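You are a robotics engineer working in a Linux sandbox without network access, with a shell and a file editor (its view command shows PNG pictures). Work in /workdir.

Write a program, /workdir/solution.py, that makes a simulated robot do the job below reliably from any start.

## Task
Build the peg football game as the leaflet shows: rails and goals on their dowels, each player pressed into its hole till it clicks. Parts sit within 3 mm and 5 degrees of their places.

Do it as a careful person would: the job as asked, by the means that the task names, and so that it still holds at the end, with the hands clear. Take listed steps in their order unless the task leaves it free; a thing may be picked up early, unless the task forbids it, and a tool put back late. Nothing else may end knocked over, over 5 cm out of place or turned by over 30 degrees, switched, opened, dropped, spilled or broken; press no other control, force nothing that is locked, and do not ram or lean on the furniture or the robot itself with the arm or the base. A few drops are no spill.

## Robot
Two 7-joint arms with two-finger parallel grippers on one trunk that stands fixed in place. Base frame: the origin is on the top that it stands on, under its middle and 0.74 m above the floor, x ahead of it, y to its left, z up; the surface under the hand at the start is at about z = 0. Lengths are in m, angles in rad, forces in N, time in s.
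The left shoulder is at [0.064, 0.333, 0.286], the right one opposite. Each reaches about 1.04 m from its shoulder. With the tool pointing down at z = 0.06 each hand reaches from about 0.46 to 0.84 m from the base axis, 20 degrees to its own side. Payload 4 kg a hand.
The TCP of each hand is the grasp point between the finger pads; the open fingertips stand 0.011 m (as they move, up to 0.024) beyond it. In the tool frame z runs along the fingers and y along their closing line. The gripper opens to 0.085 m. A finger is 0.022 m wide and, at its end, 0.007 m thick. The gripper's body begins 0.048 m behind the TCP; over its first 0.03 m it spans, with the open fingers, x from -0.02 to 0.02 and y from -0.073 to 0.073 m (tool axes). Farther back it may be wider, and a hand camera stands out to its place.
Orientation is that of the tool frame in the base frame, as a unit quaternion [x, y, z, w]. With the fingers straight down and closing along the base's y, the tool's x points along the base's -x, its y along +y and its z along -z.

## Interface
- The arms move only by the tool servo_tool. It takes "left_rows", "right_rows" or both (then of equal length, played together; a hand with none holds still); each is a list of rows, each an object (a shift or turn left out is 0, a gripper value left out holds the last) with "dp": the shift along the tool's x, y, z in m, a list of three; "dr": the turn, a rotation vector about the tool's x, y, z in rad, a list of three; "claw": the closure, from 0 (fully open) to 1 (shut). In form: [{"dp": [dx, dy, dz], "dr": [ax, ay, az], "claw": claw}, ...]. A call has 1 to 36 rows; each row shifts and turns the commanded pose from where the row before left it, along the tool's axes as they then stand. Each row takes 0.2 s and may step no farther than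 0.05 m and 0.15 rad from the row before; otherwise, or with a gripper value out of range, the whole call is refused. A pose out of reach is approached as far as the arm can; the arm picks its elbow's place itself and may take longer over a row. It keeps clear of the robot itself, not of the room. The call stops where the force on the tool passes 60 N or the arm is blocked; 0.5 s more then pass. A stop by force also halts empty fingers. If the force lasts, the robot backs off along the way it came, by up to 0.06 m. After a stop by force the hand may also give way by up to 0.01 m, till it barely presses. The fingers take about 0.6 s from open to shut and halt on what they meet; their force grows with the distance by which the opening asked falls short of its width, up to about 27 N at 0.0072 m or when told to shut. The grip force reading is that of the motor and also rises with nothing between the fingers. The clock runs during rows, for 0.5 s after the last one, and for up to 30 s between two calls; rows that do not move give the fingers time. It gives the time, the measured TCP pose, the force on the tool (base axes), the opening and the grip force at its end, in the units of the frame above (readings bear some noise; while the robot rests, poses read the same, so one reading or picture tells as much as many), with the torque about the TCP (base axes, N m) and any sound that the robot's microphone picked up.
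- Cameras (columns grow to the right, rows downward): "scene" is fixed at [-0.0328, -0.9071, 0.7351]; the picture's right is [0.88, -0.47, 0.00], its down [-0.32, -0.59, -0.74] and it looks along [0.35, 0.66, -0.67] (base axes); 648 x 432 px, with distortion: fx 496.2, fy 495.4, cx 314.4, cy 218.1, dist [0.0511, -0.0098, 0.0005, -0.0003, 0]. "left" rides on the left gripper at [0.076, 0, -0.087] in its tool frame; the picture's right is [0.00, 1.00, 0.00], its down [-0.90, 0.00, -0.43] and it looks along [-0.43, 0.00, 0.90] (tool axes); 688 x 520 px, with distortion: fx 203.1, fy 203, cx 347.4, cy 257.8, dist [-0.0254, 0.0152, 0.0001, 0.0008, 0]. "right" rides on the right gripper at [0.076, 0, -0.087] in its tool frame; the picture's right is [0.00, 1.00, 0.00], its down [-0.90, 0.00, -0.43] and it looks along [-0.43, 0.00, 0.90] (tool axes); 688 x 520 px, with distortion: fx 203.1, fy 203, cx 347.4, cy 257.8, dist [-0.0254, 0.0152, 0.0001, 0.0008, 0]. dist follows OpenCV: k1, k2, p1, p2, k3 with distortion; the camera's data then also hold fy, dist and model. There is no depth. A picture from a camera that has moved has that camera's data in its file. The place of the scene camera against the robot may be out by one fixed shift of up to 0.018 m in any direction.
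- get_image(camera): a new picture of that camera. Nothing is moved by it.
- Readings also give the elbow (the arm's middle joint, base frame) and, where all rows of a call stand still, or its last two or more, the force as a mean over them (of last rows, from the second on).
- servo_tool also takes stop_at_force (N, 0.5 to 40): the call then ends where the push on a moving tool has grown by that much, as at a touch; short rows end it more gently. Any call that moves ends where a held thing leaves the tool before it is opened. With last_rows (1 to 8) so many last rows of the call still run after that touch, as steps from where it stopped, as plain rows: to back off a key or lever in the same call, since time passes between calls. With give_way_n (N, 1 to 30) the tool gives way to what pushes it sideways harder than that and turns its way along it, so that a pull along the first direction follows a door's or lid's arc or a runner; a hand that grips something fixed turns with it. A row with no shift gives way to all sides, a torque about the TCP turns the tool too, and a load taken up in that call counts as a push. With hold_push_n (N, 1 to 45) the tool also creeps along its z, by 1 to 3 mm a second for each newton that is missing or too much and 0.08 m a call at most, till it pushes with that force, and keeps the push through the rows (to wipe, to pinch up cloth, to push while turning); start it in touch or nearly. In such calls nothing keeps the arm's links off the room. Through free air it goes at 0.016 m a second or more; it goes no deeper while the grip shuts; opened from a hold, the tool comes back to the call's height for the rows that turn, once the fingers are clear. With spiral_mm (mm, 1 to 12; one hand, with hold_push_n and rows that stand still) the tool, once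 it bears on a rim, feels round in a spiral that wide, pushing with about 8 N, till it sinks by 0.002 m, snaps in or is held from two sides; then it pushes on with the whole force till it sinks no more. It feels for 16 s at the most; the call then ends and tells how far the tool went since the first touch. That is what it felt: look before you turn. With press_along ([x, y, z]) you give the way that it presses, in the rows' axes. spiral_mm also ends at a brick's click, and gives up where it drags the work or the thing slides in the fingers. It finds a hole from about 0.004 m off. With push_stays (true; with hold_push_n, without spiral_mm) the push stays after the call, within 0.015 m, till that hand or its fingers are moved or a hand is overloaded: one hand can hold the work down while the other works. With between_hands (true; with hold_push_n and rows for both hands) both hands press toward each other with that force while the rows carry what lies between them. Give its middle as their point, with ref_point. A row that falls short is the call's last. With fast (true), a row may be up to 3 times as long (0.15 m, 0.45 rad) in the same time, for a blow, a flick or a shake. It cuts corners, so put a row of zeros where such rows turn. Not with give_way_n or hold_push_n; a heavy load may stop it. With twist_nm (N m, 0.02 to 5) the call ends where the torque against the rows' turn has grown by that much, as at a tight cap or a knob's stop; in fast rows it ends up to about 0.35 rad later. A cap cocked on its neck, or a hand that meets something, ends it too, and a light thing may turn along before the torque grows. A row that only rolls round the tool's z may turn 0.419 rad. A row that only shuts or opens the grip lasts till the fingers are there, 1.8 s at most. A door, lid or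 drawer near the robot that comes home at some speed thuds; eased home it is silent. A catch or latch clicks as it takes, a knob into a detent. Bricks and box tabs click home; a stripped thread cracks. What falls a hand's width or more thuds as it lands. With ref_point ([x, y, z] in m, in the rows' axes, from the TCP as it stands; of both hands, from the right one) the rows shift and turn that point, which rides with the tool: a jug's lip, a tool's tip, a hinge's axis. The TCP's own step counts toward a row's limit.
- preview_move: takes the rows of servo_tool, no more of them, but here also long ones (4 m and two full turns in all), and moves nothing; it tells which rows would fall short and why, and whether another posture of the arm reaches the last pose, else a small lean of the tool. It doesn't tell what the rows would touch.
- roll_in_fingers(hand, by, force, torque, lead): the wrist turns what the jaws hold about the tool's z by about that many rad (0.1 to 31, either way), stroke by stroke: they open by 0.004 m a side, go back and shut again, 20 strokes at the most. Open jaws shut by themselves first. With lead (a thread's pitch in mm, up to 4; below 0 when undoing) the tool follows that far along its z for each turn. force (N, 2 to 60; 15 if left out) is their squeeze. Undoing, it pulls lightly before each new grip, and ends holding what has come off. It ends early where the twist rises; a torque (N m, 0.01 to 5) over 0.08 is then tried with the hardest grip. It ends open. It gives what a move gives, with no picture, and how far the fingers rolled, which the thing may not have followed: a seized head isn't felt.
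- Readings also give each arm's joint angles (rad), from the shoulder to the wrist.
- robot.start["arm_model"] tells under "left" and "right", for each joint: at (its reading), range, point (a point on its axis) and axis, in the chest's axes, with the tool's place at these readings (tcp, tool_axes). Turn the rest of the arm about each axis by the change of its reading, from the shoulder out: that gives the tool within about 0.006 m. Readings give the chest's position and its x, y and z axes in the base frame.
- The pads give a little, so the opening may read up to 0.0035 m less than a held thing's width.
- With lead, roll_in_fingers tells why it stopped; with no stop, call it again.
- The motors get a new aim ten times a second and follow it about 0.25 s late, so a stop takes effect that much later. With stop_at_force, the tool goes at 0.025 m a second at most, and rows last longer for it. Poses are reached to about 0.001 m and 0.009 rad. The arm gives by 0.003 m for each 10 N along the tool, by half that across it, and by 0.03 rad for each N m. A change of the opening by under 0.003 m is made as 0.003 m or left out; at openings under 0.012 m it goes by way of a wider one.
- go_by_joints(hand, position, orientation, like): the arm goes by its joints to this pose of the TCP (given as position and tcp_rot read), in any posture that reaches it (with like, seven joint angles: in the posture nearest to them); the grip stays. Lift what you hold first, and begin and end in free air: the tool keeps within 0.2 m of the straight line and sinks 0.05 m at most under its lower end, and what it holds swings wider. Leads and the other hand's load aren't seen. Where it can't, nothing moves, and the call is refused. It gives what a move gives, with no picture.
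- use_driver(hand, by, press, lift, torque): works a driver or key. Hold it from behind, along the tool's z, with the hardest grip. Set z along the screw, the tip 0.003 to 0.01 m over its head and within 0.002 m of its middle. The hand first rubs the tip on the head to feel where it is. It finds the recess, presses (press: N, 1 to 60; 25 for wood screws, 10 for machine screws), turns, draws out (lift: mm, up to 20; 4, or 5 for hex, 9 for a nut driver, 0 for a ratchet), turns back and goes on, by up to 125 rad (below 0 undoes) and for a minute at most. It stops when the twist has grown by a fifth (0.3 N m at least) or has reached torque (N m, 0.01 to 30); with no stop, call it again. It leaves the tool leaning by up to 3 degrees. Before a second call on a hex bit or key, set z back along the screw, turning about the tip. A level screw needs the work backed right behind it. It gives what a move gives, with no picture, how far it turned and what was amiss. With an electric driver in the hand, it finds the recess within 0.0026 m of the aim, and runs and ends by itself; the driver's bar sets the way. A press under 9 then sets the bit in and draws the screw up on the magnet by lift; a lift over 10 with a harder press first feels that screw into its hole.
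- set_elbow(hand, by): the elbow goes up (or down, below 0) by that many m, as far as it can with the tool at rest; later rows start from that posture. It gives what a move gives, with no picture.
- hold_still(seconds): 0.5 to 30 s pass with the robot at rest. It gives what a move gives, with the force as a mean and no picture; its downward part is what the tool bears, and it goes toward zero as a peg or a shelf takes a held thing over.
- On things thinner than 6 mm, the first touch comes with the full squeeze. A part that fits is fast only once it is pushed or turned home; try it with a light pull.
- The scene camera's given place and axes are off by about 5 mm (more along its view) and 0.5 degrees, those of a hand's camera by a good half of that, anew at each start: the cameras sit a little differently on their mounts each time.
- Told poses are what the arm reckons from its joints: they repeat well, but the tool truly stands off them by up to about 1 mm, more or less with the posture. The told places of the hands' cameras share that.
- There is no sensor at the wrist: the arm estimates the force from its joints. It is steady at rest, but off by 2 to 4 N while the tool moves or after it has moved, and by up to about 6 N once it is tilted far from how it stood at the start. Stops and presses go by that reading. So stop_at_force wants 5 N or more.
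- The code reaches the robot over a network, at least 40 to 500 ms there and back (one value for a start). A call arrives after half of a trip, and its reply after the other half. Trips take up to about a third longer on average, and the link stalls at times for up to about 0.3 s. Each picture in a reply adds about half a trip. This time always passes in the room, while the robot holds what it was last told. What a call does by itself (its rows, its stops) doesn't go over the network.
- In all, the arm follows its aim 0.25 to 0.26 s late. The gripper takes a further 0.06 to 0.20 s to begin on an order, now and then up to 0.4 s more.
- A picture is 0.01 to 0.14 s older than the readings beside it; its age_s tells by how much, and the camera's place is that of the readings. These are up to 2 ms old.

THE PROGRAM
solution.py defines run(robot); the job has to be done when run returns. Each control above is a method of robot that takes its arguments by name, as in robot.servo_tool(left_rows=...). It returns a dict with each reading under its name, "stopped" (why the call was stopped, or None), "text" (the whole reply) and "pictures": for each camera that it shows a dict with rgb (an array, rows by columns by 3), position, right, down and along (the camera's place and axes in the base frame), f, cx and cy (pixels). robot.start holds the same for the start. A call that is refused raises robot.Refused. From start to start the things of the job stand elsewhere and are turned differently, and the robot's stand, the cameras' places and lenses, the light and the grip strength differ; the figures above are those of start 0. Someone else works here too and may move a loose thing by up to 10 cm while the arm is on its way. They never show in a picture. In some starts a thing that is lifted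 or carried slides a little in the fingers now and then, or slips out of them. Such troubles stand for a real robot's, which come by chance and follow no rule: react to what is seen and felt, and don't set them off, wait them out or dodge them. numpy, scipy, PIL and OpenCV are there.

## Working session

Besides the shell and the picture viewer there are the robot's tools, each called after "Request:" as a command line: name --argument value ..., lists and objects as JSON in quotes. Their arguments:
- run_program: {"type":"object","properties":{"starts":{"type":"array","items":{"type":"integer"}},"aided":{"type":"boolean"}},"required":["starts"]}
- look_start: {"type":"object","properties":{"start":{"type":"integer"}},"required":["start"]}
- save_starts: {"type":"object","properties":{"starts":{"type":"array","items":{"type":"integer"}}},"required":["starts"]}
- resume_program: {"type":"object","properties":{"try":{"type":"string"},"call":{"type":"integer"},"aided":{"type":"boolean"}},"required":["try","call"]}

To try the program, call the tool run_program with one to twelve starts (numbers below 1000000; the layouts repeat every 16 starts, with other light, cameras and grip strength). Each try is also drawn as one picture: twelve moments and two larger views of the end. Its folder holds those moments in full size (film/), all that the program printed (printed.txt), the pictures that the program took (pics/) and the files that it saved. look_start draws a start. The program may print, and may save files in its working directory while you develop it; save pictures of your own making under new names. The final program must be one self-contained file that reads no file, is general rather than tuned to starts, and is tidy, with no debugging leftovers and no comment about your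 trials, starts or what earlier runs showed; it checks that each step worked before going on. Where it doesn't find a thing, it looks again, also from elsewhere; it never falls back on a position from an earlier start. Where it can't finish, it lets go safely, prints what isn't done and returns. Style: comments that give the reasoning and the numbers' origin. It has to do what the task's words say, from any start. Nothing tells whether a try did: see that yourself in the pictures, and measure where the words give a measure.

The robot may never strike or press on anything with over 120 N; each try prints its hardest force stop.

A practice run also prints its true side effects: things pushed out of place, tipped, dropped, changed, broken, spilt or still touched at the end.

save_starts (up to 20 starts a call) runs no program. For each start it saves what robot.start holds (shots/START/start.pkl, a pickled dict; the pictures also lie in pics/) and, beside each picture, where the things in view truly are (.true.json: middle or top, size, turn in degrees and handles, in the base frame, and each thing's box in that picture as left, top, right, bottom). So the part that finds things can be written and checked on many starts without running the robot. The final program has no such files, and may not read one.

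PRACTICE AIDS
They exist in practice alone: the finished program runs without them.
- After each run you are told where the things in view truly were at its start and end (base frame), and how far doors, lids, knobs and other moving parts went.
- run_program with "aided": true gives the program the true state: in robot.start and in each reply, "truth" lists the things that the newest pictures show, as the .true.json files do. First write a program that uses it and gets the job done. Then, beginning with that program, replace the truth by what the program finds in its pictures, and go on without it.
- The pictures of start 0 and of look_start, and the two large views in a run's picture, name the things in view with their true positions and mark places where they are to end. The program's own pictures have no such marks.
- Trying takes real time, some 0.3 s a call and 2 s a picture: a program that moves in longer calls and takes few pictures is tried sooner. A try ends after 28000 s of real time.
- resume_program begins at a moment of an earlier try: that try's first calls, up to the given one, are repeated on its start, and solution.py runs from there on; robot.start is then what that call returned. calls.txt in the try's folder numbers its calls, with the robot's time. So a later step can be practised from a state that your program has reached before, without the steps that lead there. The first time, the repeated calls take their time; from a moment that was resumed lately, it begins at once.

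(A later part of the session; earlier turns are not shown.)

```bash
cd /workdir && ls && wc -l src/* && cat src/a_head.py src/b_view.py src/c_shapes.py
```

```text
ba1.py
ba2.py
ba3.py
base.py
build.py
cache
cam.py
cases.py
col.py
e1.py
e2.py
e3.py
e4.py
ed.py
ev.py
exp.py
ff.py
g1.py
keep
kin.py
lg.py
log.py
nts.py
oor.py
pics
pl.py
pm.py
pp.py
rp.py
runs
shots
slip.py
solution.py
src
src_v2
src_v3
src_v4
src_v5
st.py
start0
t1.py
t10.py
t11.py
t12.py
t13.py
t14.py
t2.py
t3.py
t4.py
t5.py
t6.py
t7.py
t8.py
t9.py
t_find.py
t_kin.py
t_plan.py
tr.py
truth.py
v
x1.py
x10.py
x2.py
x3.py
x4.py
x5.py
x6.py
x7.py
x8.py
x9.py
   156 src/a_head.py
   213 src/b_view.py
   181 src/c_shapes.py
   215 src/d_find.py
   212 src/e_arm.py
   128 src/f_plan.py
   245 src/g_scene.py
   630 src/h_job.py
    74 src/z_dev.py
  2054 total
"""Builds the peg football game: red players, blue players, goals, end rails, side rails.

Every part goes through the same cycle: find it with a hand camera, pick the hand and grip that
reach both the part and its place, measure part and board in one picture just over the place,
feel it in, press it home and look whether it sits. Lengths are in m, angles in rad, forces in N.
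"""
import collections
import itertools

import cv2
import numpy as np
from scipy.optimize import least_squares
from scipy.spatial.transform import Rotation

MM = 0.001
UP = np.array([0.0, 0.0, 1.0])
DOWN = np.diag([1.0, -1.0, -1.0, 1.0])             # turns a frame so that its z points down

# ------------------------------------------------------------------------------------------------
# The game. Sizes are measured on close pictures of the parts. The board's frame lies in the middle
# of its top, x toward the blue end.
# ------------------------------------------------------------------------------------------------
BOARD_HALF = np.array([165, 110]) * MM
BOARD_TOP = 22 * MM                                # over the table
TRAY_FLOOR = 4 * MM
RACK_TOP = 15 * MM                                 # the block in which the players stand
RACK_RIM = 17 * MM                                 # it reaches this far beyond the outer ones
PITCH_HALF = np.array([147.6, 92.7]) * MM          # middles of the white lines
BOX_FRONT, BOX_HALF, CIRCLE = 88 * MM, 49.2 * MM, 27.3 * MM
ENGAGE = 10 * MM                                   # length of a player's peg and of a dowel

# The leaflet's steps 2 to 6 in their order, places as in its view from above: part, x and y in mm,
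# turn. A goal's own x points to its net, which faces away from the pitch.
STEPS = [
    ("red player", [(-105, 0, 0), (-65, 55, 0), (-45, 0, 0), (-65, -55, 0), (20, -55, 0), (65, 55, 0)]),
    ("blue player", [(105, 0, 0), (65, -55, 0), (45, 0, 0), (20, 55, 0), (-20, 55, 0), (-20, -55, 0)]),
    ("goal", [(-137.5, 0, np.pi), (137.5, 0, 0)]),
    ("end rail", [(-158, 0, np.pi / 2), (158, 0, np.pi / 2)]),
    ("side rail", [(0, -103, 0), (0, 103, 0)]),
]

# ------------------------------------------------------------------------------------------------
# The hand (from the robot's data sheet; the fingertips' reach from touching the board)
# ------------------------------------------------------------------------------------------------
FULL_GAP = 85.2 * MM
FINGER_HALF = 11 * MM


def tip_reach(gap):
    """How far the fingertips stand beyond the TCP: the linkage draws them back as they open."""
    return np.interp(gap / MM, [0, 15, 32, 50, 65, 76, 85], [22.8, 22.8, 22.0, 20.1, 17.1, 14.0, 10.0]) * MM


def hand_boxes(gap):
    """The hand as boxes (low and high corner, tool axes): the body, the camera, and each finger's
    pad, backing and linkage. The fingers' sizes are read off their outline in the hand's picture."""
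    g, tip = gap / 2, tip_reach(gap)
    boxes = [((-0.022, -0.075, -0.08), (0.022, 0.075, -0.046))]
    for inner, outer, half, back, front in ((-0.0004, 0.009, 0.0118, -0.02, tip + 0.0007),
                                            (0.003, 0.017, 0.012, -0.02, tip - 0.01),
                                            (-0.002, 0.045, 0.02, -0.05, tip - 0.036)):
        boxes += [((-half, g + inner, back), (half, g + outer, front)),
                  ((-half, -g - outer, back), (half, -g - inner, front))]
    return np.array(boxes)


class Trouble(Exception):
    """A step did not work out; the caller looks again and starts it anew."""


# ------------------------------------------------------------------------------------------------
# Poses are 4 x 4 matrices
# ------------------------------------------------------------------------------------------------
def pose(p=(0, 0, 0), turn=(0, 0, 0)):
    T = np.eye(4)
    T[:3, :3] = Rotation.from_rotvec(turn).as_matrix()
    T[:3, 3] = p
    return T


def flat(x, y, z, yaw=0.0):
    return pose((x, y, z), (0, 0, yaw))


def hand_at(p, heading, lean=0.0):
    """The tool at p, pointing down, its camera toward `heading`; `lean` lowers the camera's side."""
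    return flat(*p, heading) @ pose(turn=(0, lean, 0)) @ DOWN


def about(point, move):
    """A move whose turn is about a point."""
    return pose(point) @ move @ pose(-np.asarray(point))


def inv(T):
    return np.linalg.inv(T)


def apply(T, points):
    return np.asarray(points) @ T[:3, :3].T + T[:3, 3]


def apply_each(poses, points):
    return points @ poses[:, :3, :3].transpose(0, 2, 1) + poses[:, None, :3, 3]


def shifted(T, by):
    return pose(by) @ T


def turn_of(T):
    return Rotation.from_matrix(T[:3, :3]).as_rotvec()


def yaw_of(T):
    return np.arctan2(T[1, 0] - T[0, 1], T[0, 0] + T[1, 1])


def tilt_of(T):
    return np.arccos(np.clip(T[2, 2], -1, 1))


def upright(T):
    return T[..., 2, 2] > 0.7


def levelled(T, up):
    """A pose turned by the least angle that makes one of its own directions point up."""
    now = T[:3, :3] @ up
    return about(T[:3, 3], pose(turn=unit(np.cross(now, UP)) * np.arccos(np.clip(now[2], -1, 1)))) @ T


def wrap(angle):
    return (angle + np.pi) % (2 * np.pi) - np.pi


def norm(v):
    return np.linalg.norm(v, axis=-1)


def dot(a, b):
    return (a * b).sum(-1)


def unit(v):
    return v / np.maximum(norm(v), 1e-12)[..., None]


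def ramp(v, lo, hi):
    return np.clip((v - lo) / (hi - lo), 0, 1)


def steps(low, high, step):
    return np.arange(low, high + step / 2, step)


# ------------------------------------------------------------------------------------------------
# Pictures
# ------------------------------------------------------------------------------------------------
def behind_boxes(eye, points, boxes):
    """Which points are hidden from the eye by one of the boxes (each a low and a high corner)."""
    step = eye - points
    step = np.where(np.abs(step) < 1e-9, 1e-9, step)
    hidden = np.zeros(points.shape[:-1], bool)
    for lo, hi in boxes:
        a, b = (np.asarray(lo) - points) / step, (np.asarray(hi) - points) / step
        hidden |= np.maximum(np.minimum(a, b).max(-1), 0) < np.minimum(np.maximum(a, b).min(-1), 1)
    return hidden


class View:
    """A picture with its camera. `mount` corrects the told camera pose; `tool` and `gap` tell where
    the fingers hide the scene."""

    def __init__(self, picture, mount=np.eye(4), tool=None, gap=FULL_GAP):
        self.rgb = np.asarray(picture["rgb"], np.float32)
        u, _, vt = np.linalg.svd(np.array([picture["right"], picture["down"], picture["along"]]).T)
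        self.told = pose(picture["position"])
        self.told[:3, :3] = u @ vt
        self.T = self.told @ mount
        self.focal = np.array([picture["f"], picture.get("fy", picture["f"])])
        self.centre = np.array([picture["cx"], picture["cy"]])
        self.dist = np.array(picture.get("dist", np.zeros(5)), float)
        self.tool, self.gap = tool, gap
        self.maps = {}

    @property
    def eye(self):
        return self.T[:3, 3]

    def project(self, points, camera=None):
        T = self.T if camera is None else camera
        q = (points - T[:3, 3]) @ T[:3, :3]
        depth = np.maximum(q[..., 2], 1e-3)
        x, y = np.clip(q[..., 0] / depth, -3, 3), np.clip(q[..., 1] / depth, -3, 3)
        r = x * x + y * y
        k1, k2, p1, p2, k3 = self.dist
        g = 1 + r * (k1 + r * (k2 + r * k3))
        bent = np.stack([x * g + 2 * p1 * x * y + p2 * (r + 2 * x * x),
                         y * g + p1 * (r + 2 * y * y) + 2 * p2 * x * y], -1)
        return bent * self.focal + self.centre

    def on_level(self, uv, z):
        """Where the ray of a pixel meets the level z."""
        bent = ((np.asarray(uv, float) - self.centre) / self.focal).reshape(1, 1, 2)
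        ray = self.T[:3, :3] @ np.append(cv2.undistortPoints(bent, np.eye(3), self.dist).ravel(), 1)
        return self.eye + ray * (z - self.eye[2]) / min(ray[2], -1e-3)

    def sees(self, points):
        uv = self.project(points)
        seen = np.all((uv > 4) & (uv < np.array(self.rgb.shape[1::-1]) - 5), -1)
        seen &= (points - self.eye) @ self.T[:3, 2] > 0.02
        if self.tool is None:
            return seen
        to_tool = inv(self.tool)
        return seen & ~behind_boxes(apply(to_tool, self.eye), apply(to_tool, points), hand_boxes(self.gap))

    def contour(self, shape, T):
        """The points of a shape's contour that are in sight, and its directions there, in its own frame."""
        points, along = shape.contour(apply(inv(T), self.eye), T[2, :3])
        seen = self.sees(apply(T, points))
        return points[seen], along[seen]

    def sample(self, image, uv, how=cv2.INTER_LINEAR):
        grid = uv.reshape(-1, uv.shape[-2], 2).astype(np.float32)
        values = cv2.remap(image, grid[..., 0], grid[..., 1], how, borderMode=cv2.BORDER_REPLICATE)
        return values.reshape(uv.shape[:-1] + image.shape[2:])

    def across(self, points, along):
        """Pixels of points on a contour, and the contour's normals in the picture."""
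        uv = self.project(points)
        t = unit(self.project(points + 1e-4 * along) - uv)
        return uv, np.stack([-t[..., 1], t[..., 0]], -1)

    def colour(self, name):
        """How well each pixel fits a colour, 0 to 1. Log ratios of the channels hardly change with
        light and shade. The limits lie between the materials' (log R/G, log B/G): red (1.0, -0.2),
        blue (-0.3, 0.5), green (-0.6, -0.6), white (0, 0), wood (0.2, -0.25), orange (0.5, -0.7),
        teal (-0.4, 0). The rails' brown is wood that is redder than the table, except in a glare."""
        if name not in self.maps:
            soft = cv2.GaussianBlur(self.rgb, (0, 0), 0.7)
            log = np.log(soft + 8)
            r, b = log[..., 0] - log[..., 1], log[..., 2] - log[..., 1]
            if name == "red":
                fits = ramp(r + b, 0.15, 0.45) * ramp(r, 0.35, 0.55)
            elif name == "blue":
                fits = ramp(b, 0.12, 0.3) * ramp(b - r, 0.15, 0.35)
            elif name == "green":
                fits = ramp(-r, 0.15, 0.35) * ramp(-b, 0.2, 0.4)
            elif name == "white":
                fits = ramp(np.hypot(r, b + 0.03), 0.3, 0.17) * ramp(soft[..., 1], 60, 100)
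            else:
                fits = ramp(r, 0.0, 0.12) * ramp(r - b, 1.1, 0.85) * ramp(r + b, 0.5, 0.3)
            if name == "brown":
                table = np.median(np.append(r[(fits > 0.5) & (soft[..., 1] > 70)], 0.15))
                fits *= 0.3 + 0.7 * ramp(r - table, 0.03, 0.1)
            self.maps[name] = fits.astype(np.float32)
        return self.maps[name]

    def plan(self, middle, half, cell, z):
        """A square grid on the level z: its points, their pixels, and which of them are in sight."""
        s = np.arange(-half, half + cell / 2, cell)
        x, y = np.meshgrid(middle[0] + s, middle[1] + s)
        points = np.stack([x, y, np.full_like(x, z)], -1)
        return points, self.project(points), self.sees(points)


def peak_offsets(strength, s):
    """Place and height of each row's highest point, refined by a parabola; and whether it is a top."""
    i = strength[:, 1:-1].argmax(1) + 1
    a, b, c = (strength[np.arange(len(i)), i + k] for k in (-1, 0, 1))
    offset = s[i] + (s[1] - s[0]) * 0.5 * (a - c) / np.minimum(a - 2 * b + c, -1e-6)
    return offset, b, (b >= a) & (b >= c)


def find_edges(view, points, along, reach):
    """The strongest colour step within `reach` pixels across each contour point."""
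    uv, n = view.across(points, along)
    s = np.arange(-reach - 0.75, reach + 0.8, 0.25)
    line = uv[:, None] + s[:, None] * n[:, None]
    side = np.stack([-n[:, 1], n[:, 0]], -1)[:, None]
    profile = sum(view.sample(view.rgb, line + k * side, cv2.INTER_CUBIC) for k in (-0.8, 0, 0.8)) / 3
    profile = cv2.GaussianBlur(profile, (7, 1), 1.5)
    offset, height, top = peak_offsets(norm(profile[:, 4:] - profile[:, :-4]), s[2:-2])
    return top & (height > 5), uv + offset[:, None] * n, n


def find_lines(view, points, along, reach):
    """The middle of the white line within `reach` m across each point. White is the only colour of
    the pitch that is bright in its darkest channel; the lines are 2 mm wide."""
    if "darkest" not in view.maps:
        view.maps["darkest"] = view.rgb.min(2)
    side, flank, cell = np.cross(UP, along), 15, 0.2 * MM
    count = int(reach / cell) + flank
    s = np.arange(-count, count + 1) * cell
    uv = view.project(points[:, None] + s[:, None] * side[:, None])
    profile = cv2.GaussianBlur(view.sample(view.maps["darkest"], uv, cv2.INTER_CUBIC), (13, 1), 3)
    ridge = profile[:, flank:-flank] - np.maximum(profile[:, :-2 * flank], profile[:, 2 * flank:])
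    rows, i = np.arange(len(points)), ridge.argmax(1)
    height = ridge[rows, i]
    near = i[:, None] + flank + np.arange(-10, 11)
    crest = profile[rows[:, None], near]
    crest = np.maximum(crest - crest.max(1, keepdims=True) + 0.6 * height[:, None], 1e-9)
    offset = (s[near] * crest).sum(1) / crest.sum(1)
    uv, n = view.across(points + offset[:, None] * side, along)
    return (height > 14) & (i > 0) & (i < ridge.shape[1] - 1), uv, n


class Fit:
    """A fitted pose, how many contour points are in sight, and the share of them that bear it out."""

    def __init__(self, T, count, share):
        self.T, self.count, self.share = T, count, share


def fit(views, shape, start, spread, reaches=None):
    """Fits a shape's contour to the pictures. `spread` is how far each of the three shifts and three
    turns is trusted to lie from `start`, in level axes that follow the shape's x; 0 holds it fixed."""
    spread = np.maximum(np.asarray(spread, float), 1e-7)
    axes = flat(*start[:3, 3], np.arctan2(start[1, 0], start[0, 0]))
    within = inv(axes) @ start

    def at(x):
        return axes @ pose(x[:3], x[3:]) @ within

    x, agreed = np.zeros(6), np.zeros(0, bool)
    for reach in reaches or shape.reaches:
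        T, found = at(x), []
        for view in views:
            points, along = view.contour(shape, T)
            if len(points):
                found.append((view, points) + shape.measure(view, apply(T, points), along @ T[:3, :3].T, reach))
        if not found:
            return Fit(start, 0, 0.0)

        def misses(x):
            T = at(x)
            return np.concatenate([dot(view.project(apply(T, points)) - uv, n) for view, points, _, uv, n in found])

        good = np.concatenate([f[2] for f in found])
        for scale in (2.0, 1.0, 0.5, 0.5):
            # Cauchy weights shut out shadows and foreign edges. Neighbouring points err alike, so
            # each counts as if it were 1.5 px uncertain.
            r = misses(x)
            J = np.array([(misses(x + d) - r) / 1e-6 for d in np.eye(6) * 1e-6]).T
            w = good / (1 + (r / scale) ** 2) / 1.5 ** 2
            x -= np.linalg.solve(J.T @ (J * w[:, None]) + np.diag(spread ** -2), J.T @ (w * r) + x / spread ** 2)
        agreed = good & (np.abs(misses(x)) < 0.9)
    return Fit(at(x), len(agreed), agreed.mean())


def edge_scores(view, shape, poses, reach=1.0):
    """For poses near each other, how much of the shape's contour lies within `reach` pixels of a
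    colour step, 0 to 1."""
    points, along = view.contour(shape, poses[len(poses) // 2])
    if len(points) < 12:
        return np.zeros(len(poses))
    uv, n = view.across(apply_each(poses, points), along @ poses[:, :3, :3].transpose(0, 2, 1))
    a, b = view.sample(view.rgb, uv + reach * n), view.sample(view.rgb, uv - reach * n)
    return np.sqrt(ramp(norm(a - b) / (norm(a + b) / 2 + 40), 0.02, 0.4)).mean(1)


def seek(views, shape, poses, spread, tries=4):
    """The best of the fits that start from the most promising of many poses. A fit alone may lock
    on to the wrong one of two parallel edges."""
    poses = np.array(poses)
    scores = sum(edge_scores(view, shape, poses) for view in views)
    fits = [fit(views, shape, poses[i], spread, (2.0, 1.5)) for i in np.argsort(-scores)[:tries]]
    return max(fits, key=lambda f: f.share)


# ------------------------------------------------------------------------------------------------
# Shapes: contour points and their directions, given the eye and "up" in the shape's own frame
# ------------------------------------------------------------------------------------------------
def segment(a, b, spacing):
    """Points along a straight edge; they keep off its ends, where other edges meet it."""
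    a, b = np.array(a, float), np.array(b, float)
    n = max(2, int(norm(b - a) / spacing))
    return a + (b - a) * ((np.arange(n) + 1.0) / (n + 1))[:, None], np.tile(unit(b - a), (n, 1))


def arc(middle, radius, angles, e1=(1, 0, 0), e2=(0, 1, 0)):
    c, s = np.cos(angles)[:, None], np.sin(angles)[:, None]
    return np.asarray(middle) + radius * (c * e1 + s * e2), c * e2 - s * e1


def joined(pieces):
    return np.vstack([p[0] for p in pieces]), np.vstack([p[1] for p in pieces])


class Pitch:
    """The board's white lines."""
    reaches = (7 * MM, 3 * MM, 2 * MM)
    measure = staticmethod(find_lines)

    def __init__(self):
        (X, Y), pieces = PITCH_HALF, []
        for s in (-1, 1):
            for (x0, y0), (x1, y1) in (((-X, s * Y), (0, s * Y)), ((X, s * Y), (0, s * Y)),
                                       ((s * X, -Y), (s * X, Y)), ((0, s * CIRCLE), (0, s * Y)),
                                       ((s * BOX_FRONT, -BOX_HALF), (s * BOX_FRONT, BOX_HALF)),
                                       ((s * BOX_FRONT, BOX_HALF), (s * X, BOX_HALF)),
                                       ((s * BOX_FRONT, -BOX_HALF), (s * X, -BOX_HALF))):
                pieces.append(segment((x0, y0, 0), (x1, y1, 0), 5 * MM))
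        pieces.append(segment((0, -CIRCLE, 0), (0, CIRCLE, 0), 5 * MM))
        pieces.append(arc((0, 0, 0), CIRCLE, np.radians(np.r_[-75:76:10, 105:256:10])))
        self.points, self.along = joined(pieces)

    def contour(self, eye, up):
        return self.points, self.along


def rolled(degrees, z, yaw=0.0):
    """Poses of a part that is rolled about x, through the point z mm above its base."""
    return [pose(turn=(roll, 0, 0)) @ flat(0, 0, -z * MM, yaw) for roll in np.radians(degrees)]


class Player:
    """A turned figure. Its frame lies in the face that sits on the board; the peg is below.

    Every part has `joints` (the points that meet the board first), `tops` (where to press it),
    `turns` (that leave it the same), `balls` (x, y, z, radius; they stand for it as an obstacle) and
    a `lever` (about half its length). Two sightings less than `apart` from each other are of one part.

    A fallen part is found by its `marks`: strips that it shows from above, each with its size in
    mm, its colour and the ways the part may lie under it. A strip's ends may differ in height by
    `slope`. `patches` are points that show its colours, and `sure` is a share of the contour that
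    fits on shadows, prints and other things stay under.
    """
    sort, apart, lever, slope, sure = "player", 20 * MM, 20 * MM, 0, 0.68
    reaches = (3.5, 2.5, 1.5)
    measure = staticmethod(find_edges)
    radius, shorts, shoulder, head, head_radius = np.array([7.5, 8, 20.7, 27.3, 5.6]) * MM
    height = head + head_radius

    def __init__(self, colour):
        self.name, self.colour = colour + " player", colour
        self.joints = np.array([[0, 0, -ENGAGE]])
        self.tops = np.array([[0, 0, self.height]])
        self.turns = np.radians(np.arange(0, 360, 15))
        self.balls = np.array([[0, 0, -6, 4], [0, 0, 7, 7.5], [0, 0, 16, 7.5], [0, 0, 25.4, 7.5]]) * MM
        self.marks = [((15, 8), "white", rolled([-90, 90, -60, 60], 4)), ((14, 14), colour, rolled([0], 20))]

    def patches(self, T):
        if tilt_of(T) < 0.6:
            return [(self.colour, np.outer([15, 18, 21], MM * UP))]
        return [(self.colour, np.outer([12, 15, 18], MM * UP)), ("white", np.outer([3, 5], MM * UP))]

    def right_way_up(self, T):
        """Of the poses that look alike, the one for which the grips are made: its x points down."""
        return T @ flat(0, 0, 0, np.arctan2(-T[2, 1], -T[2, 0]))

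    def contour(self, eye, up):
        if np.hypot(eye[0], eye[1]) < 0.2 * eye[2]:
            return arc((0, 0, self.shoulder), self.radius, np.radians(np.arange(0, 360, 10)))
        facing = np.arctan2(eye[1], eye[0])
        front = facing + np.radians(np.arange(-60, 61, 12))
        pieces = [arc((0, 0, z), self.radius, front) for z in (0, self.shorts, self.shoulder)]
        for x, y, _ in arc((0, 0, 0), self.radius, facing + np.array([-1.5, 1.5]))[0]:
            pieces.append(segment((x, y, 0), (x, y, self.shoulder), 2.2 * MM))
        sight = unit(eye - self.head * UP)
        side = unit(np.cross(sight, UP + 1e-6))
        pieces.append(arc(self.head * UP, self.head_radius, np.radians(np.arange(0, 181, 12)),
                          side, np.cross(side, sight)))
        return joined(pieces)


class Blocks:
    """A part made of boxes, with two upright holes for dowels. Its frame lies in its underside."""
    reaches = (4, 2.5, 1.5)
    measure = staticmethod(find_edges)
    hole_radius = 3.35 * MM

    def __init__(self, boxes, holes, spacing):
        self.boxes = np.array(boxes, float) * MM
        self.holes = np.array(holes, float) * MM
        self.joints = self.holes * (1, 1, 0)
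        self.size = self.boxes[0, 1] - self.boxes[0, 0]
        self.height, self.lever = self.size[2], norm(self.joints[0])
        self.balls = np.array([(x, y, hi[2] - 4 * MM, 4 * MM) for lo, hi in self.boxes
                               for x in np.linspace(lo[0] + 4 * MM, hi[0] - 4 * MM, int((hi - lo)[0] / 0.012) + 1)
                               for y in np.linspace(lo[1] + 4 * MM, hi[1] - 4 * MM, int((hi - lo)[1] / 0.012) + 1)])
        pieces, faces = [], []
        for middles, side in ((self.holes, UP), (self.joints, -UP)):
            pieces += [arc(middle, self.hole_radius, np.radians(np.arange(0, 360, 30))) for middle in middles]
            faces += [side, side]
        for box in self.boxes:
            for face in itertools.product((-1, 0, 1), repeat=3):
                if face.count(0) == 1:
                    ends = np.where(face, np.where(np.array(face) > 0, box[1], box[0]), box)
                    pieces.append(segment(*ends, min(spacing, norm(ends[1] - ends[0]) / 5)))
                    faces.append(face)
        self.points, self.along = joined(pieces)
        self.faces = np.repeat(faces, [len(points) for points, _ in pieces], 0)

    def contour(self, eye, up):
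        # The edges of a face that lies on the ground drown in the contact shadow.
        seen = (self.faces * up).min(1) > -0.9
        seen &= ~behind_boxes(eye, self.points, self.boxes + np.array([[0.3], [-0.3]]) * MM)
        return self.points[seen], self.along[seen]


class Goal(Blocks):
    name, sort, colour, turns = "goal", "goal", "white", [0]
    apart, slope, sure = 20 * MM, 8 * MM, 0.72

    def __init__(self):
        super().__init__([((-11, -32, 0), (11, 32, 40)), ((-8, 31, 0), (8, 46, 8)), ((-8, -46, 0), (8, -31, 8))],
                         [(0, -39, 8), (0, 39, 8)], 3 * MM)
        self.tops = self.height * UP[None]
        self.marks = [((60, width), "white", rolled(range(0, 360, 20), 20, np.pi / 2)) for width in (24, 42)]

    def patches(self, T):
        return [("white", np.array(list(itertools.product((-7, 7), (-29, 29), (6, 34)))) * MM)]

    def right_way_up(self, T):
        return T


class Rail(Blocks):
    sort, colour, turns = "rail", "wood", [0, np.pi]
    apart, slope, sure = 13 * MM, 60 * MM, 0.8

    def __init__(self, name, end, hole):
        super().__init__([((-end, -7, 0), (end, 7, 20))], [(-hole, 0, 20), (hole, 0, 20)], 6 * MM)
        self.name, self.tops = name, self.holes
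        self.marks = [((2 * end - 20, width), "brown", rolled(range(0, 180, 20), 10)) for width in (14, 20)]

    def patches(self, T):
        return [("brown", np.array([(x * self.size[0], 0, 10 * MM) for x in np.linspace(-0.47, 0.47, 12)]))]

    def right_way_up(self, T):
        """Its holes go right through, so top and underside look alike."""
        return T @ pose(self.height * UP, (np.pi, 0, 0)) if T[2, 2] < 0 else T


def balls_of(shape, T):
    return np.column_stack([apply(T, shape.balls[:, :3]), shape.balls[:, 3]])


def spaces(a, b):
    """How far each of one set of balls is from the nearest of another."""
    return (norm(a[:, None, :3] - b[:, :3]) - a[:, None, 3] - b[:, 3]).min(1, initial=1.0)


PITCH = Pitch()
SHAPES = {shape.name: shape for shape in (Player("red"), Player("blue"), Goal(),
                                          Rail("end rail", 110, 75), Rail("side rail", 150.5, 110))}
```

```bash
cd /workdir && cat src/d_find.py src/e_arm.py
```

```text
# ------------------------------------------------------------------------------------------------
# Finding things anywhere in a picture
# ------------------------------------------------------------------------------------------------
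def fit_board(view, guess):
    """The board's pose near a guess, or None. Lines of both directions have to agree, as a board
    that slid along its lines would still fit those."""
    found = fit([view], PITCH, guess, (0.01, 0.01, 0.003, 0, 0, 0.05))
    points, along = apply(found.T, PITCH.points), PITCH.along @ found.T[:3, :3].T
    good, uv, n = find_lines(view, points, along, 2 * MM)
    seen = view.sees(points)
    good &= seen & (np.abs(((view.project(points) - uv) * n).sum(1)) < 0.9)
    for axis in (0, 1):
        these = np.abs(PITCH.along[:, axis]) > 0.7
        if (good & these).sum() < max(10, 0.3 * (seen & these).sum()):
            return None
    return found.T


def find_board(view, level):
    """Slides a pattern of the green pitch and its red and blue boxes over a plan of the picture."""
    cell = 4 * MM
    count, _, stats, middles = cv2.connectedComponentsWithStats((view.colour("green") > 0.5).astype(np.uint8))
    for i in 1 + np.argsort(-stats[1:, cv2.CC_STAT_AREA])[:3]:
        points, uv, seen = view.plan(view.on_level(middles[i], level), 0.4, cell, level)
        plan = np.dstack([view.sample(view.colour(c), uv) * seen for c in ("green", "red", "blue")])
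        x, y = np.meshgrid(np.arange(-54, 55) * cell, np.arange(-54, 55) * cell)
        best = []
        for yaw in np.radians(np.arange(0, 360, 3)):
            u, v = x * np.cos(yaw) + y * np.sin(yaw), y * np.cos(yaw) - x * np.sin(yaw)
            box = (np.abs(u) > BOX_FRONT) & (np.abs(u) < PITCH_HALF[0]) & (np.abs(v) < BOX_HALF)
            green = (np.abs(u) < BOARD_HALF[0]) & (np.abs(v) < BOARD_HALF[1]) & ~box
            pattern = np.dstack([2.0 * green - 1, 2.0 * (box & (u < 0)), 2.0 * (box & (u > 0))])
            _, score, _, (c, r) = cv2.minMaxLoc(cv2.matchTemplate(plan, pattern.astype(np.float32), cv2.TM_CCORR))
            best.append((score, yaw, r + 54, c + 54))
        for _, yaw, r, c in sorted(best, reverse=True)[:3]:
            board = fit_board(view, flat(*points[r, c], yaw))
            if board is not None:
                return fit_board(view, board)
    return None


def find_strips(view, z, size, colour, ends=True, count=8):
    """Poses of level rectangles of this size and colour at height z, the long side along x. Their
    sides, and their ends if asked, have to show as steps in a plan of the picture."""
    cell = 2 * MM
    points, uv, seen = view.plan(view.eye, 0.8 * view.eye[2] + size[0] / 2, cell, z)
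    picture = np.log(view.sample(view.rgb, uv) + 25)
    layers = np.dstack([picture, view.sample(view.colour(colour), uv) * seen]).astype(np.float32)
    n = len(layers)
    length, width = (int(round(s / cell)) for s in size)
    hits = []
    for yaw in np.arange(0, np.pi, min(0.1, 2.5 * cell / size[0])):
        M = cv2.getRotationMatrix2D(((n - 1) / 2, (n - 1) / 2), np.degrees(yaw), 1)
        turned = cv2.warpAffine(layers, M, (n, n))
        score = cv2.blur(turned[..., 3], (length, max(1, width - 2))) ** 2
        for axis, span, apart in ((0, (length, 1), width), (1, (1, width - 2), length))[:1 + ends]:
            step = np.roll(turned[..., :3], 1, axis) - np.roll(turned[..., :3], -1, axis)
            step = cv2.blur(ramp(np.sqrt(cv2.transform(step * step, np.ones((1, 3)))), 0.05, 0.45), span)
            score *= np.sqrt(np.maximum(np.roll(step, apart // 2, axis) * np.roll(step, apart // 2 - apart, axis), 0))
        rows, cols = np.nonzero((score == cv2.dilate(score, np.ones((7, 15)))) & (score > 0.08))
        back = cv2.invertAffineTransform(M)
        hits += [(score[r, c], points[0, 0, :2] + cell * (back @ (c, r, 1)), yaw) for r, c in zip(rows, cols)]
    kept = []
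    for _, p, yaw in sorted(hits, key=lambda hit: -hit[0]):
        if len(kept) < count and all(norm(p - T[:2, 3]) > 5 * MM for T in kept):
            kept.append(flat(*p, z, yaw))
    return kept


def has_holes(view, shape, T):
    """Whether the holes in sight are darker than the face around them."""
    ratios = []
    for hole in shape.holes:
        points = apply(T, np.vstack([hole, arc(hole, 5.3 * MM, np.arange(8) * np.pi / 4)[0]]))
        if view.sees(points)[0]:
            brightness = view.sample(view.rgb, view.project(points)).sum(-1)
            ratios.append(brightness[0] / (np.median(brightness[1:]) + 1))
    return bool(ratios) and max(ratios) < 0.75


def facing(view, T):
    """A goal's pose with its x toward the net, or None if neither broad side is in sight. The back
    is one white face, with steps under 0.1 in log colour; on the open side the posts stand out
    against the inside by 0.35 and more."""
    eye = apply(inv(T), view.eye)
    side = np.sign(eye[0])
    points = apply(T, np.array([[(11 * side, y, z) for z in range(8, 33, 3)] for y in (-30.3, -24, 30.3, 24)]) * MM)
    if abs(eye[0]) - 11 * MM < 0.2 * norm(eye) or not view.sees(points).all():
        return None
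    colours = np.log(view.sample(view.rgb, view.project(points)) + 8)
    plain = np.median(norm(colours[::2] - colours[1::2]), axis=1).min() < 0.2
    note("facing", np.median(norm(colours[::2] - colours[1::2]), axis=1), side, round(norm(eye), 2)) if 0.1 < np.median(norm(colours[::2] - colours[1::2]), axis=1).min() < 0.35 else None  #DEV
    return T if plain == (side > 0) else T @ flat(0, 0, 0, np.pi)


def resting(shape, T, shift, rise, tilt=0.0):
    """The spread of the pose of a part at rest. It may have turned by as much as its ends have shifted."""
    return shift, shift, rise, tilt, tilt, 0 if shape.sort == "player" and upright(T) else shift / shape.lever


def seek_near(view, shape, T):
    """A part within 8 mm of a pose, resting as it did."""
    spread, axes = resting(shape, T, 2 * MM, 0), flat(*T[:3, 3], np.arctan2(T[1, 0], T[0, 0]))
    within, shifts = inv(axes) @ T, steps(-8, 8, 1) * MM
    poses = [axes @ flat(x, y, 0, turn) @ within for turn in np.unique(steps(-2, 2, 1) * spread[5])
             for x in shifts for y in shifts]
    return seek([view], shape, poses, spread)


def find_players(view, shape):
    """Players of a team that stand in the rack. A shirt covers 90 to 900 mm2, by the view's slant."""
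    count, _, stats, middles = cv2.connectedComponentsWithStats((view.colour(shape.colour) > 0.5).astype(np.uint8))
    for i in range(1, count):
        p = view.on_level(middles[i], RACK_TOP + shape.shoulder)
        area = stats[i, cv2.CC_STAT_AREA] * ((p - view.eye) @ view.T[:3, 2] / view.focal[0]) ** 2
        if 90 * MM ** 2 < area < 900 * MM ** 2 and norm(p - view.eye) < 0.5:
            yield seek_near(view, shape, flat(p[0], p[1], RACK_TOP))


def find_blocks(view, shape):
    """Goals or rails that stand upright on a tray or the table."""
    goal = shape.sort == "goal"
    size = shape.size[1::-1] if goal else shape.size[:2]
    for top in find_strips(view, TRAY_FLOOR + shape.height, size, shape.colour):
        best = fit([view], shape, top @ flat(0, 0, -shape.height, np.pi / 2 * goal), (0.004, 0.004, 0.002, 0, 0, 0.05))
        if goal or has_holes(view, shape, best.T):
            yield best


def sightings(view, shape):
    """What looks like an upright part of a kind, within 40 degrees of straight below the camera."""
    if shape not in view.maps:
        fits = (find_players if shape.sort == "player" else find_blocks)(view, shape)
        view.maps[shape] = [best.T for best in fits if best.share > 0.6 and best.count > 35
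                            and norm((best.T[:3, 3] - view.eye)[:2]) < 0.8 * view.eye[2]]
    return view.maps[shape]


def borne_out(views, shape, T):
    """Whether two pictures show a part at a pose. A print on the leaflet fits in one at most, and
    an end rail is told from a side rail by both of its holes."""
    good = [view for view in views for best in [fit([view], shape, T, np.zeros(6), (1.5,))]
            if best.share > 0.55 and best.count > 30]
    if shape.sort == "rail" and good:
        both_in_sight = np.any([view.sees(apply(T, shape.holes)) for view in good], 0).all()
        good = [view for view in good if both_in_sight and has_holes(view, shape, T)]
    return len(good) >= 2


def find_standing(views, shape):
    """Poses of the upright parts of a kind."""
    fits = [fit(views, shape, T, resting(shape, T, 3 * MM, 2 * MM)) for view in views for T in sightings(view, shape)]
    kept = []
    for best in sorted(fits, key=lambda f: -f.share):
        if all(norm(best.T[:2, 3] - T[:2, 3]) > shape.apart for T in kept) and borne_out(views, shape, best.T):
            kept.append(best.T)
    return kept


def likeness(views, shape, poses, reach=1.0):
    """For poses near each other, how well the pictures show a part's contour and colours, 0 to 1."""
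    middle, scores = poses[len(poses) // 2], []
    for view in views:
        scores.append(edge_scores(view, shape, poses, reach))
        for colour, points in shape.patches(middle):
            points = points[view.sees(apply(middle, points))]
            fits = view.sample(view.colour(colour), view.project(apply_each(poses, points))).mean(1) if len(points) else 0
            scores[-1] = scores[-1] * np.sqrt(fits)
    return np.mean(scores, 0)


def poses_under(views, view, shape, strip, size, ways):
    """The likeliest poses of a part that shows a strip in one of the pictures, with their likeness.
    That picture leaves open how high the strip's ends lie, from 5 mm to the top of a seated goal."""
    levels = steps(5, 65, 5) * MM
    ends = view.project(apply(strip, [(-size[0] / 2, 0, 0), (size[0] / 2, 0, 0)]))
    a, b = (np.array([view.on_level(uv, z) for z in levels]) for uv in ends)
    i, j = np.nonzero(np.abs(levels[:, None] - levels) <= shape.slope + 1e-6)
    x = unit(b[j] - a[i])
    y = unit(np.cross(UP, x))
    frames = np.tile(np.eye(4), (len(i), 1, 1))
    frames[:, :3] = np.stack([x, y, np.cross(x, y), (a[i] + b[j]) / 2], -1)
    frames = np.concatenate([frames @ pose((0, k * max(size[1] / 7, 2 * MM), 0)) for k in range(-2, 3)])
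    found = []
    for way in ways:
        scores = likeness(views, shape, frames @ way, 1.5 if shape.sort == "player" else 2.0)
        found.append((scores.max(), frames[scores.argmax()] @ way))
    return sorted(found, key=lambda f: -f[0])[:2]


def find_fallen(views, shape, known):
    """The best fit of a part that lies in any way and is none of the known things (balls), or None."""
    guesses, found, player = [], [], shape.sort == "player"
    for view, (size, colour, ways) in itertools.product(views, shape.marks):
        size = np.array(size) * MM
        for strip in find_strips(view, 0.03, size, colour, ends=player, count=24 if player else 8):
            guesses += poses_under(views, view, shape, strip, size, ways)

    def is_new(T):
        return np.median(spaces(balls_of(shape, T), known)) > -2 * MM

    tilt = 0.1 if shape.sort == "goal" else 0.03
    for T in [T for _, T in sorted(guesses, key=lambda guess: -guess[0]) if is_new(T)][:10]:
        if shape.sort == "rail":
            # Its long edges fit anywhere along it; only then is it slid to where its ends are.
            T = fit(views, shape, T, (0.001, 0.003, 0.003, 0.15, tilt, tilt)).T
            near = np.array([T @ pose((x, 0, 0)) for x in steps(-70, 70, 1) * MM])
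        else:
            near = np.array([shifted(T, by) for by in itertools.product(steps(-4.5, 4.5, 1.5) * MM, repeat=3)])
        T = near[likeness(views, shape, near).argmax()]
        best = fit(views, shape, T, (0.003, 0.003, 0.003, 0.03 if player else 0.15, tilt, 0.1))
        like = likeness(views, shape, best.T[None])[0]
        if like > 0.55 and is_new(best.T):
            found.append((like * best.share, best))
    return max(found, key=lambda f: f[0], default=(0, None))[1]


# ------------------------------------------------------------------------------------------------
# One arm
# ------------------------------------------------------------------------------------------------
UPPER_ARM, FOREARM, WRIST_TO_TCP = 0.4208, 0.3143, 0.3095      # from the arm model's joint axes
CARRY_LEVEL = 0.125        # TCP height at which a held goal or peg passes 15 mm over a seated goal


def angle_about(a, b, axis):
    return np.arctan2(dot(np.cross(a, b), axis), dot(a, b))


def heading_and_tilt(tool):
    """Splits a tool's orientation into its camera's heading and its tilt from straight down."""
    heading = yaw_of(tool @ DOWN)
    return heading, turn_of(tool @ DOWN @ flat(0, 0, 0, -heading))


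def rows_between(start, poses):
    rows = []
    for T in poses:
        step, start = inv(start) @ T, T
        rows.append({"dp": step[:3, 3].tolist(), "dr": turn_of(step).tolist()})
    return rows


class Arm:
    def __init__(self, robot, name):
        self.robot, self.name = robot, name
        model = robot.start["arm_model"][name]
        self.shoulder = np.append(model["point"][0][:2], model["point"][1][2]) + robot.start["chest position"]
        self.roll_sense = np.sign(np.dot(model["axis"][6], model["tool_axes"][2]))
        self.mount, self.calibrated = np.eye(4), False
        self.clicked = False
        self.read(robot.start)
        self.aim = self.tool        # rows are steps from the commanded pose, so it is tracked here

    def read(self, reply):
        self.tool = pose(reply[self.name + "_position"], Rotation.from_quat(reply[self.name + "_tcp_rot"]).as_rotvec())
        self.gap = reply[self.name + "_finger_gap"]
        self.force = np.array(reply[self.name + "_contact_force"])
        self.roll = self.roll_sense * reply[self.name + "_joint angles"][6]
        self.clicked |= any(sound in str(reply.get("heard")) for sound in ("snap", "click"))
        self.reply = reply  #DEV

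    def view_of(self, picture):
        return View(picture, self.mount, self.tool, self.gap)

    def look(self):
        return self.view_of(self.robot.get_image(camera=self.name)["pictures"][self.name])

    # ---- what the arm can reach ----

    def posture(self, tools):
        """Shoulder-to-wrist distance and the three wrist angles for tool poses, with the elbow up."""
        y, z = tools[..., :3, 1], tools[..., :3, 2]
        out = tools[..., :3, 3] - WRIST_TO_TCP * z - self.shoulder
        span, ahead = norm(out), unit(out)
        side = unit(np.cross(UP, ahead))
        c = np.clip((UPPER_ARM ** 2 + span ** 2 - FOREARM ** 2) / (2 * UPPER_ARM * span), -1, 1)[..., None]
        forearm = unit(out - UPPER_ARM * (c * ahead + np.sqrt(1 - c * c) * np.cross(ahead, side)))
        hinge = unit(np.cross(forearm, z))
        return span, angle_about(side, hinge, forearm), angle_about(forearm, z, hinge), angle_about(hinge, -y, z)

    def strain(self, tools):
        """0 for easy poses, 1 near a limit and steeply more beyond it. The elbow's range allows a
        span of 0.244 to 0.735 m; the wrist flips when straight, bends to 2.04 and rolls to 3.05."""
        span, twist, bend, roll = self.posture(tools)
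        limits = ((span, 0.28, 0.255), (span, 0.68, 0.72), (bend, 0.3, 0.12), (bend, 1.8, 1.98),
                  (np.abs(twist), 1.1, 1.7), (np.abs(roll), 2.6, 2.92))
        return sum(np.maximum((value - easy) / (hard - easy), 0) ** 4 for value, easy, hard in limits)

    def raised(self, tools, level):
        """Poses lifted to a level, or higher where the wrist would come too near the shoulder."""
        tools = np.array(tools)
        out = tools[..., :3, 3] - WRIST_TO_TCP * tools[..., :3, 2] - self.shoulder
        lack = 0.265 ** 2 - dot(out[..., :2], out[..., :2])
        clear = (lack > 0) * np.maximum(np.sqrt(np.abs(lack)) - out[..., 2], 0)
        tools[..., 2, 3] += np.maximum(level - tools[..., 2, 3], clear)
        return tools

    def route(self, start, goal, roll, level=CARRY_LEVEL):
        """Poses that lead up to a level, across and down to the goal, and the wrist's roll there.
        The way bends round the arm's own foot, and the wrist turns the way its joint allows."""
        a, b = self.raised(start, level), self.raised(goal, level)
        (heading_a, tilt_a), (heading_b, tilt_b) = heading_and_tilt(a), heading_and_tilt(b)
        out_a, out_b = a[:3, 3] - self.shoulder, b[:3, 3] - self.shoulder
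        ways = []
        for turn in wrap(heading_b - heading_a) + 2 * np.pi * np.array([0, -1, 1]):
            count = int(max(norm(out_b - out_a) / 0.04, np.hypot(turn, norm(tilt_b - tilt_a)) / 0.135)) + 1
            way = []
            for t in np.arange(count + 1) / count:
                out = out_a + t * (out_b - out_a)
                least = min(0.27, (1 - t) * norm(out_a[:2]) + t * norm(out_b[:2]))
                out[:2] *= max(1, least / norm(out[:2]))
                tool = pose(self.shoulder + out, tilt_a + t * (tilt_b - tilt_a)) @ hand_at((0, 0, 0), heading_a + t * turn)
                way.append(self.raised(tool, level))
            rolls = np.unwrap(np.append(roll, self.posture(np.array(way))[3]))
            ways.append((abs(rolls[-1]), way, rolls[-1]))
        _, way, roll = min(ways, key=lambda w: w[0])
        return way + [goal], roll

    def can_follow(self, goals):
        """Asks the robot whether the routes through these poses are in reach and clear of itself."""
        poses, roll = [self.aim], self.roll
        for goal in goals:
            way, roll = self.route(poses[-1], goal, roll)
            poses += way[:-2:4] + way[-2:]
        if len(poses) > 37:
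            poses = [poses[i] for i in np.linspace(0, len(poses) - 1, 37).round().astype(int)]
        reply = self.robot.preview_move(**{self.name + "_rows": rows_between(self.aim, poses[1:])})
        note("preview", reply["text"][:300]) if "fall short" in reply["text"] else None  #DEV
        return "fall short" not in reply["text"]

    # ---- moving ----

    def play(self, poses, step=0.045, gap=None, **options):
        """Moves through the poses in rows of at most `step` and 0.14 rad. Returns why it stopped, if it did."""
        fine = [self.aim]
        for T in poses:
            start, move = fine[-1], inv(fine[-1]) @ T
            count = int(np.ceil(max(norm(move[:3, 3]) / step, norm(turn_of(move)) / 0.14) - 1e-6))
            fine += [start @ pose(t * move[:3, 3], t * turn_of(move)) for t in np.linspace(0, 1, count + 1)[1:]]
        rows = rows_between(self.aim, fine[1:]) or [{}]
        if gap is not None:
            rows[0]["claw"] = float(np.clip(1 - gap / FULL_GAP, 0, 1))
        for first in range(0, len(rows), 36):
            reply = self.robot.servo_tool(**{self.name + "_rows": rows[first:first + 36]}, **options)
            self.read(reply)
            stopped = reply["stopped"] or "out of reach" in reply["text"] and "the pose is out of reach"
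            if stopped:
                note("stopped", stopped[:200], reply.get("heard"), reply["text"][:200] * (not reply["stopped"])) if "stop_at_force" not in options or "force on the tool changed" not in stopped else None  #DEV
                self.aim = self.tool
                return stopped
        self.aim = fine[-1]
        return None

    def go(self, poses, **options):
        """A move through free air, which has to arrive. After a miss the next rows count from where
        the tool stands, so the last pose is asked for once more."""
        for way in (poses, poses[-1:]):
            stopped = self.play(way, **options)
            if stopped:
                raise Trouble(f"the {self.name} hand was stopped: {stopped}")
            if norm(self.tool[:3, 3] - self.aim[:3, 3]) < 12 * MM:
                return
            self.aim = self.tool
        raise Trouble(f"the {self.name} hand did not arrive")

    def lower(self, goal):
        """A short way down where something may be in the way. 8 N is twice the force reading's error."""
        self.go([goal], step=0.005, stop_at_force=8)

    def travel(self, goal, level=CARRY_LEVEL, **options):
        self.go(self.route(self.aim, goal, self.roll, level)[0], **options)

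    def rise(self, height, **options):
        self.go([shifted(self.aim, height * UP)], **options)

    def settle(self, goal, points, within=0.55 * MM):
        """Brings points that ride on the tool to where the goal has them. Each aim is met with a
        fresh error of about 0.5 mm and 0.3 degrees, so only half of a small miss is asked for again."""
        for _ in range(5):
            miss = norm((apply(goal, points) - apply(self.tool, points)) * (1, 1, 0.4)).max()
            if miss < within:
                break
            rest = inv(self.tool) @ goal
            share = 1.0 if miss > 1.5 * MM else 0.5
            self.go([self.aim @ pose(share * rest[:3, 3], share * turn_of(rest))])
        note("settled", (miss / MM).round(2)) if miss > 1.2 * MM else None  #DEV

    def set_gap(self, gap):
        self.play([], gap=gap)

    def push_down(self, distance, force, step=1.2 * MM):
        """Goes down till the push has grown by `force`; tells whether it did. At 6 mm/s the arm's
        lag of 0.25 s adds about 4 N."""
        return self.play([shifted(self.aim, -distance * UP)], step=step, stop_at_force=force) is not None

    def press_straight(self, goal, force, depth):
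        """Presses down in steps of 2 mm (5 N) till it clicks, the push reaches `force` or the tool
        is `depth` above the goal. The loaded arm bends sideways, which would cock a peg by several
        degrees and jam it, so each step also steers back over the goal."""
        for step in range(25):
            if self.clicked or self.force[2] > force or self.tool[2, 3] < goal[2, 3] + depth:
                break
            drift = (goal[:3, 3] - self.tool[:3, 3]) * (1, 1, 0)
            down = 2 * MM * (norm(drift) < 1.5 * MM or step % 3 == 2)
            if self.play([shifted(self.aim, 0.7 * drift - down * UP)]):
                break
            trace.append(((self.tool[:3, 3] - goal[:3, 3]) / MM).round(1).tolist() + [self.force[2]])  #DEV
        note("press", len(trace), trace[-2:], self.clicked); trace.clear()  #DEV

    def let_go(self, opening):
        """The arm is unloaded first, or it would spring down as the fingers open."""
        self.go([shifted(self.aim, self.tool[:3, 3] - self.aim[:3, 3])])
        self.set_gap(opening)

    def feel_for_hole(self):
        """Lets the robot spiral on the rim until the part sinks."""
        down = (self.tool[:3, :3].T @ -UP).tolist()
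        self.read(self.robot.servo_tool(**{self.name + "_rows": [{}] * 3}, hold_push_n=8, spiral_mm=3, press_along=down))
        self.aim = self.tool
        note("spiral", self.reply["stopped"], self.reply.get("heard"))  #DEV

    def park(self):
        """Waits high on its own side, 35 degrees outward, where the other arm never has to go."""
        outward = 0.6 * np.sign(self.shoulder[1])
        spot = self.shoulder + (0.34 * np.cos(outward), 0.34 * np.sin(outward), -0.03)
        if norm(self.tool[:3, 3] - spot) > 0.02:
            self.travel(hand_at(spot, outward), level=0.18)
```

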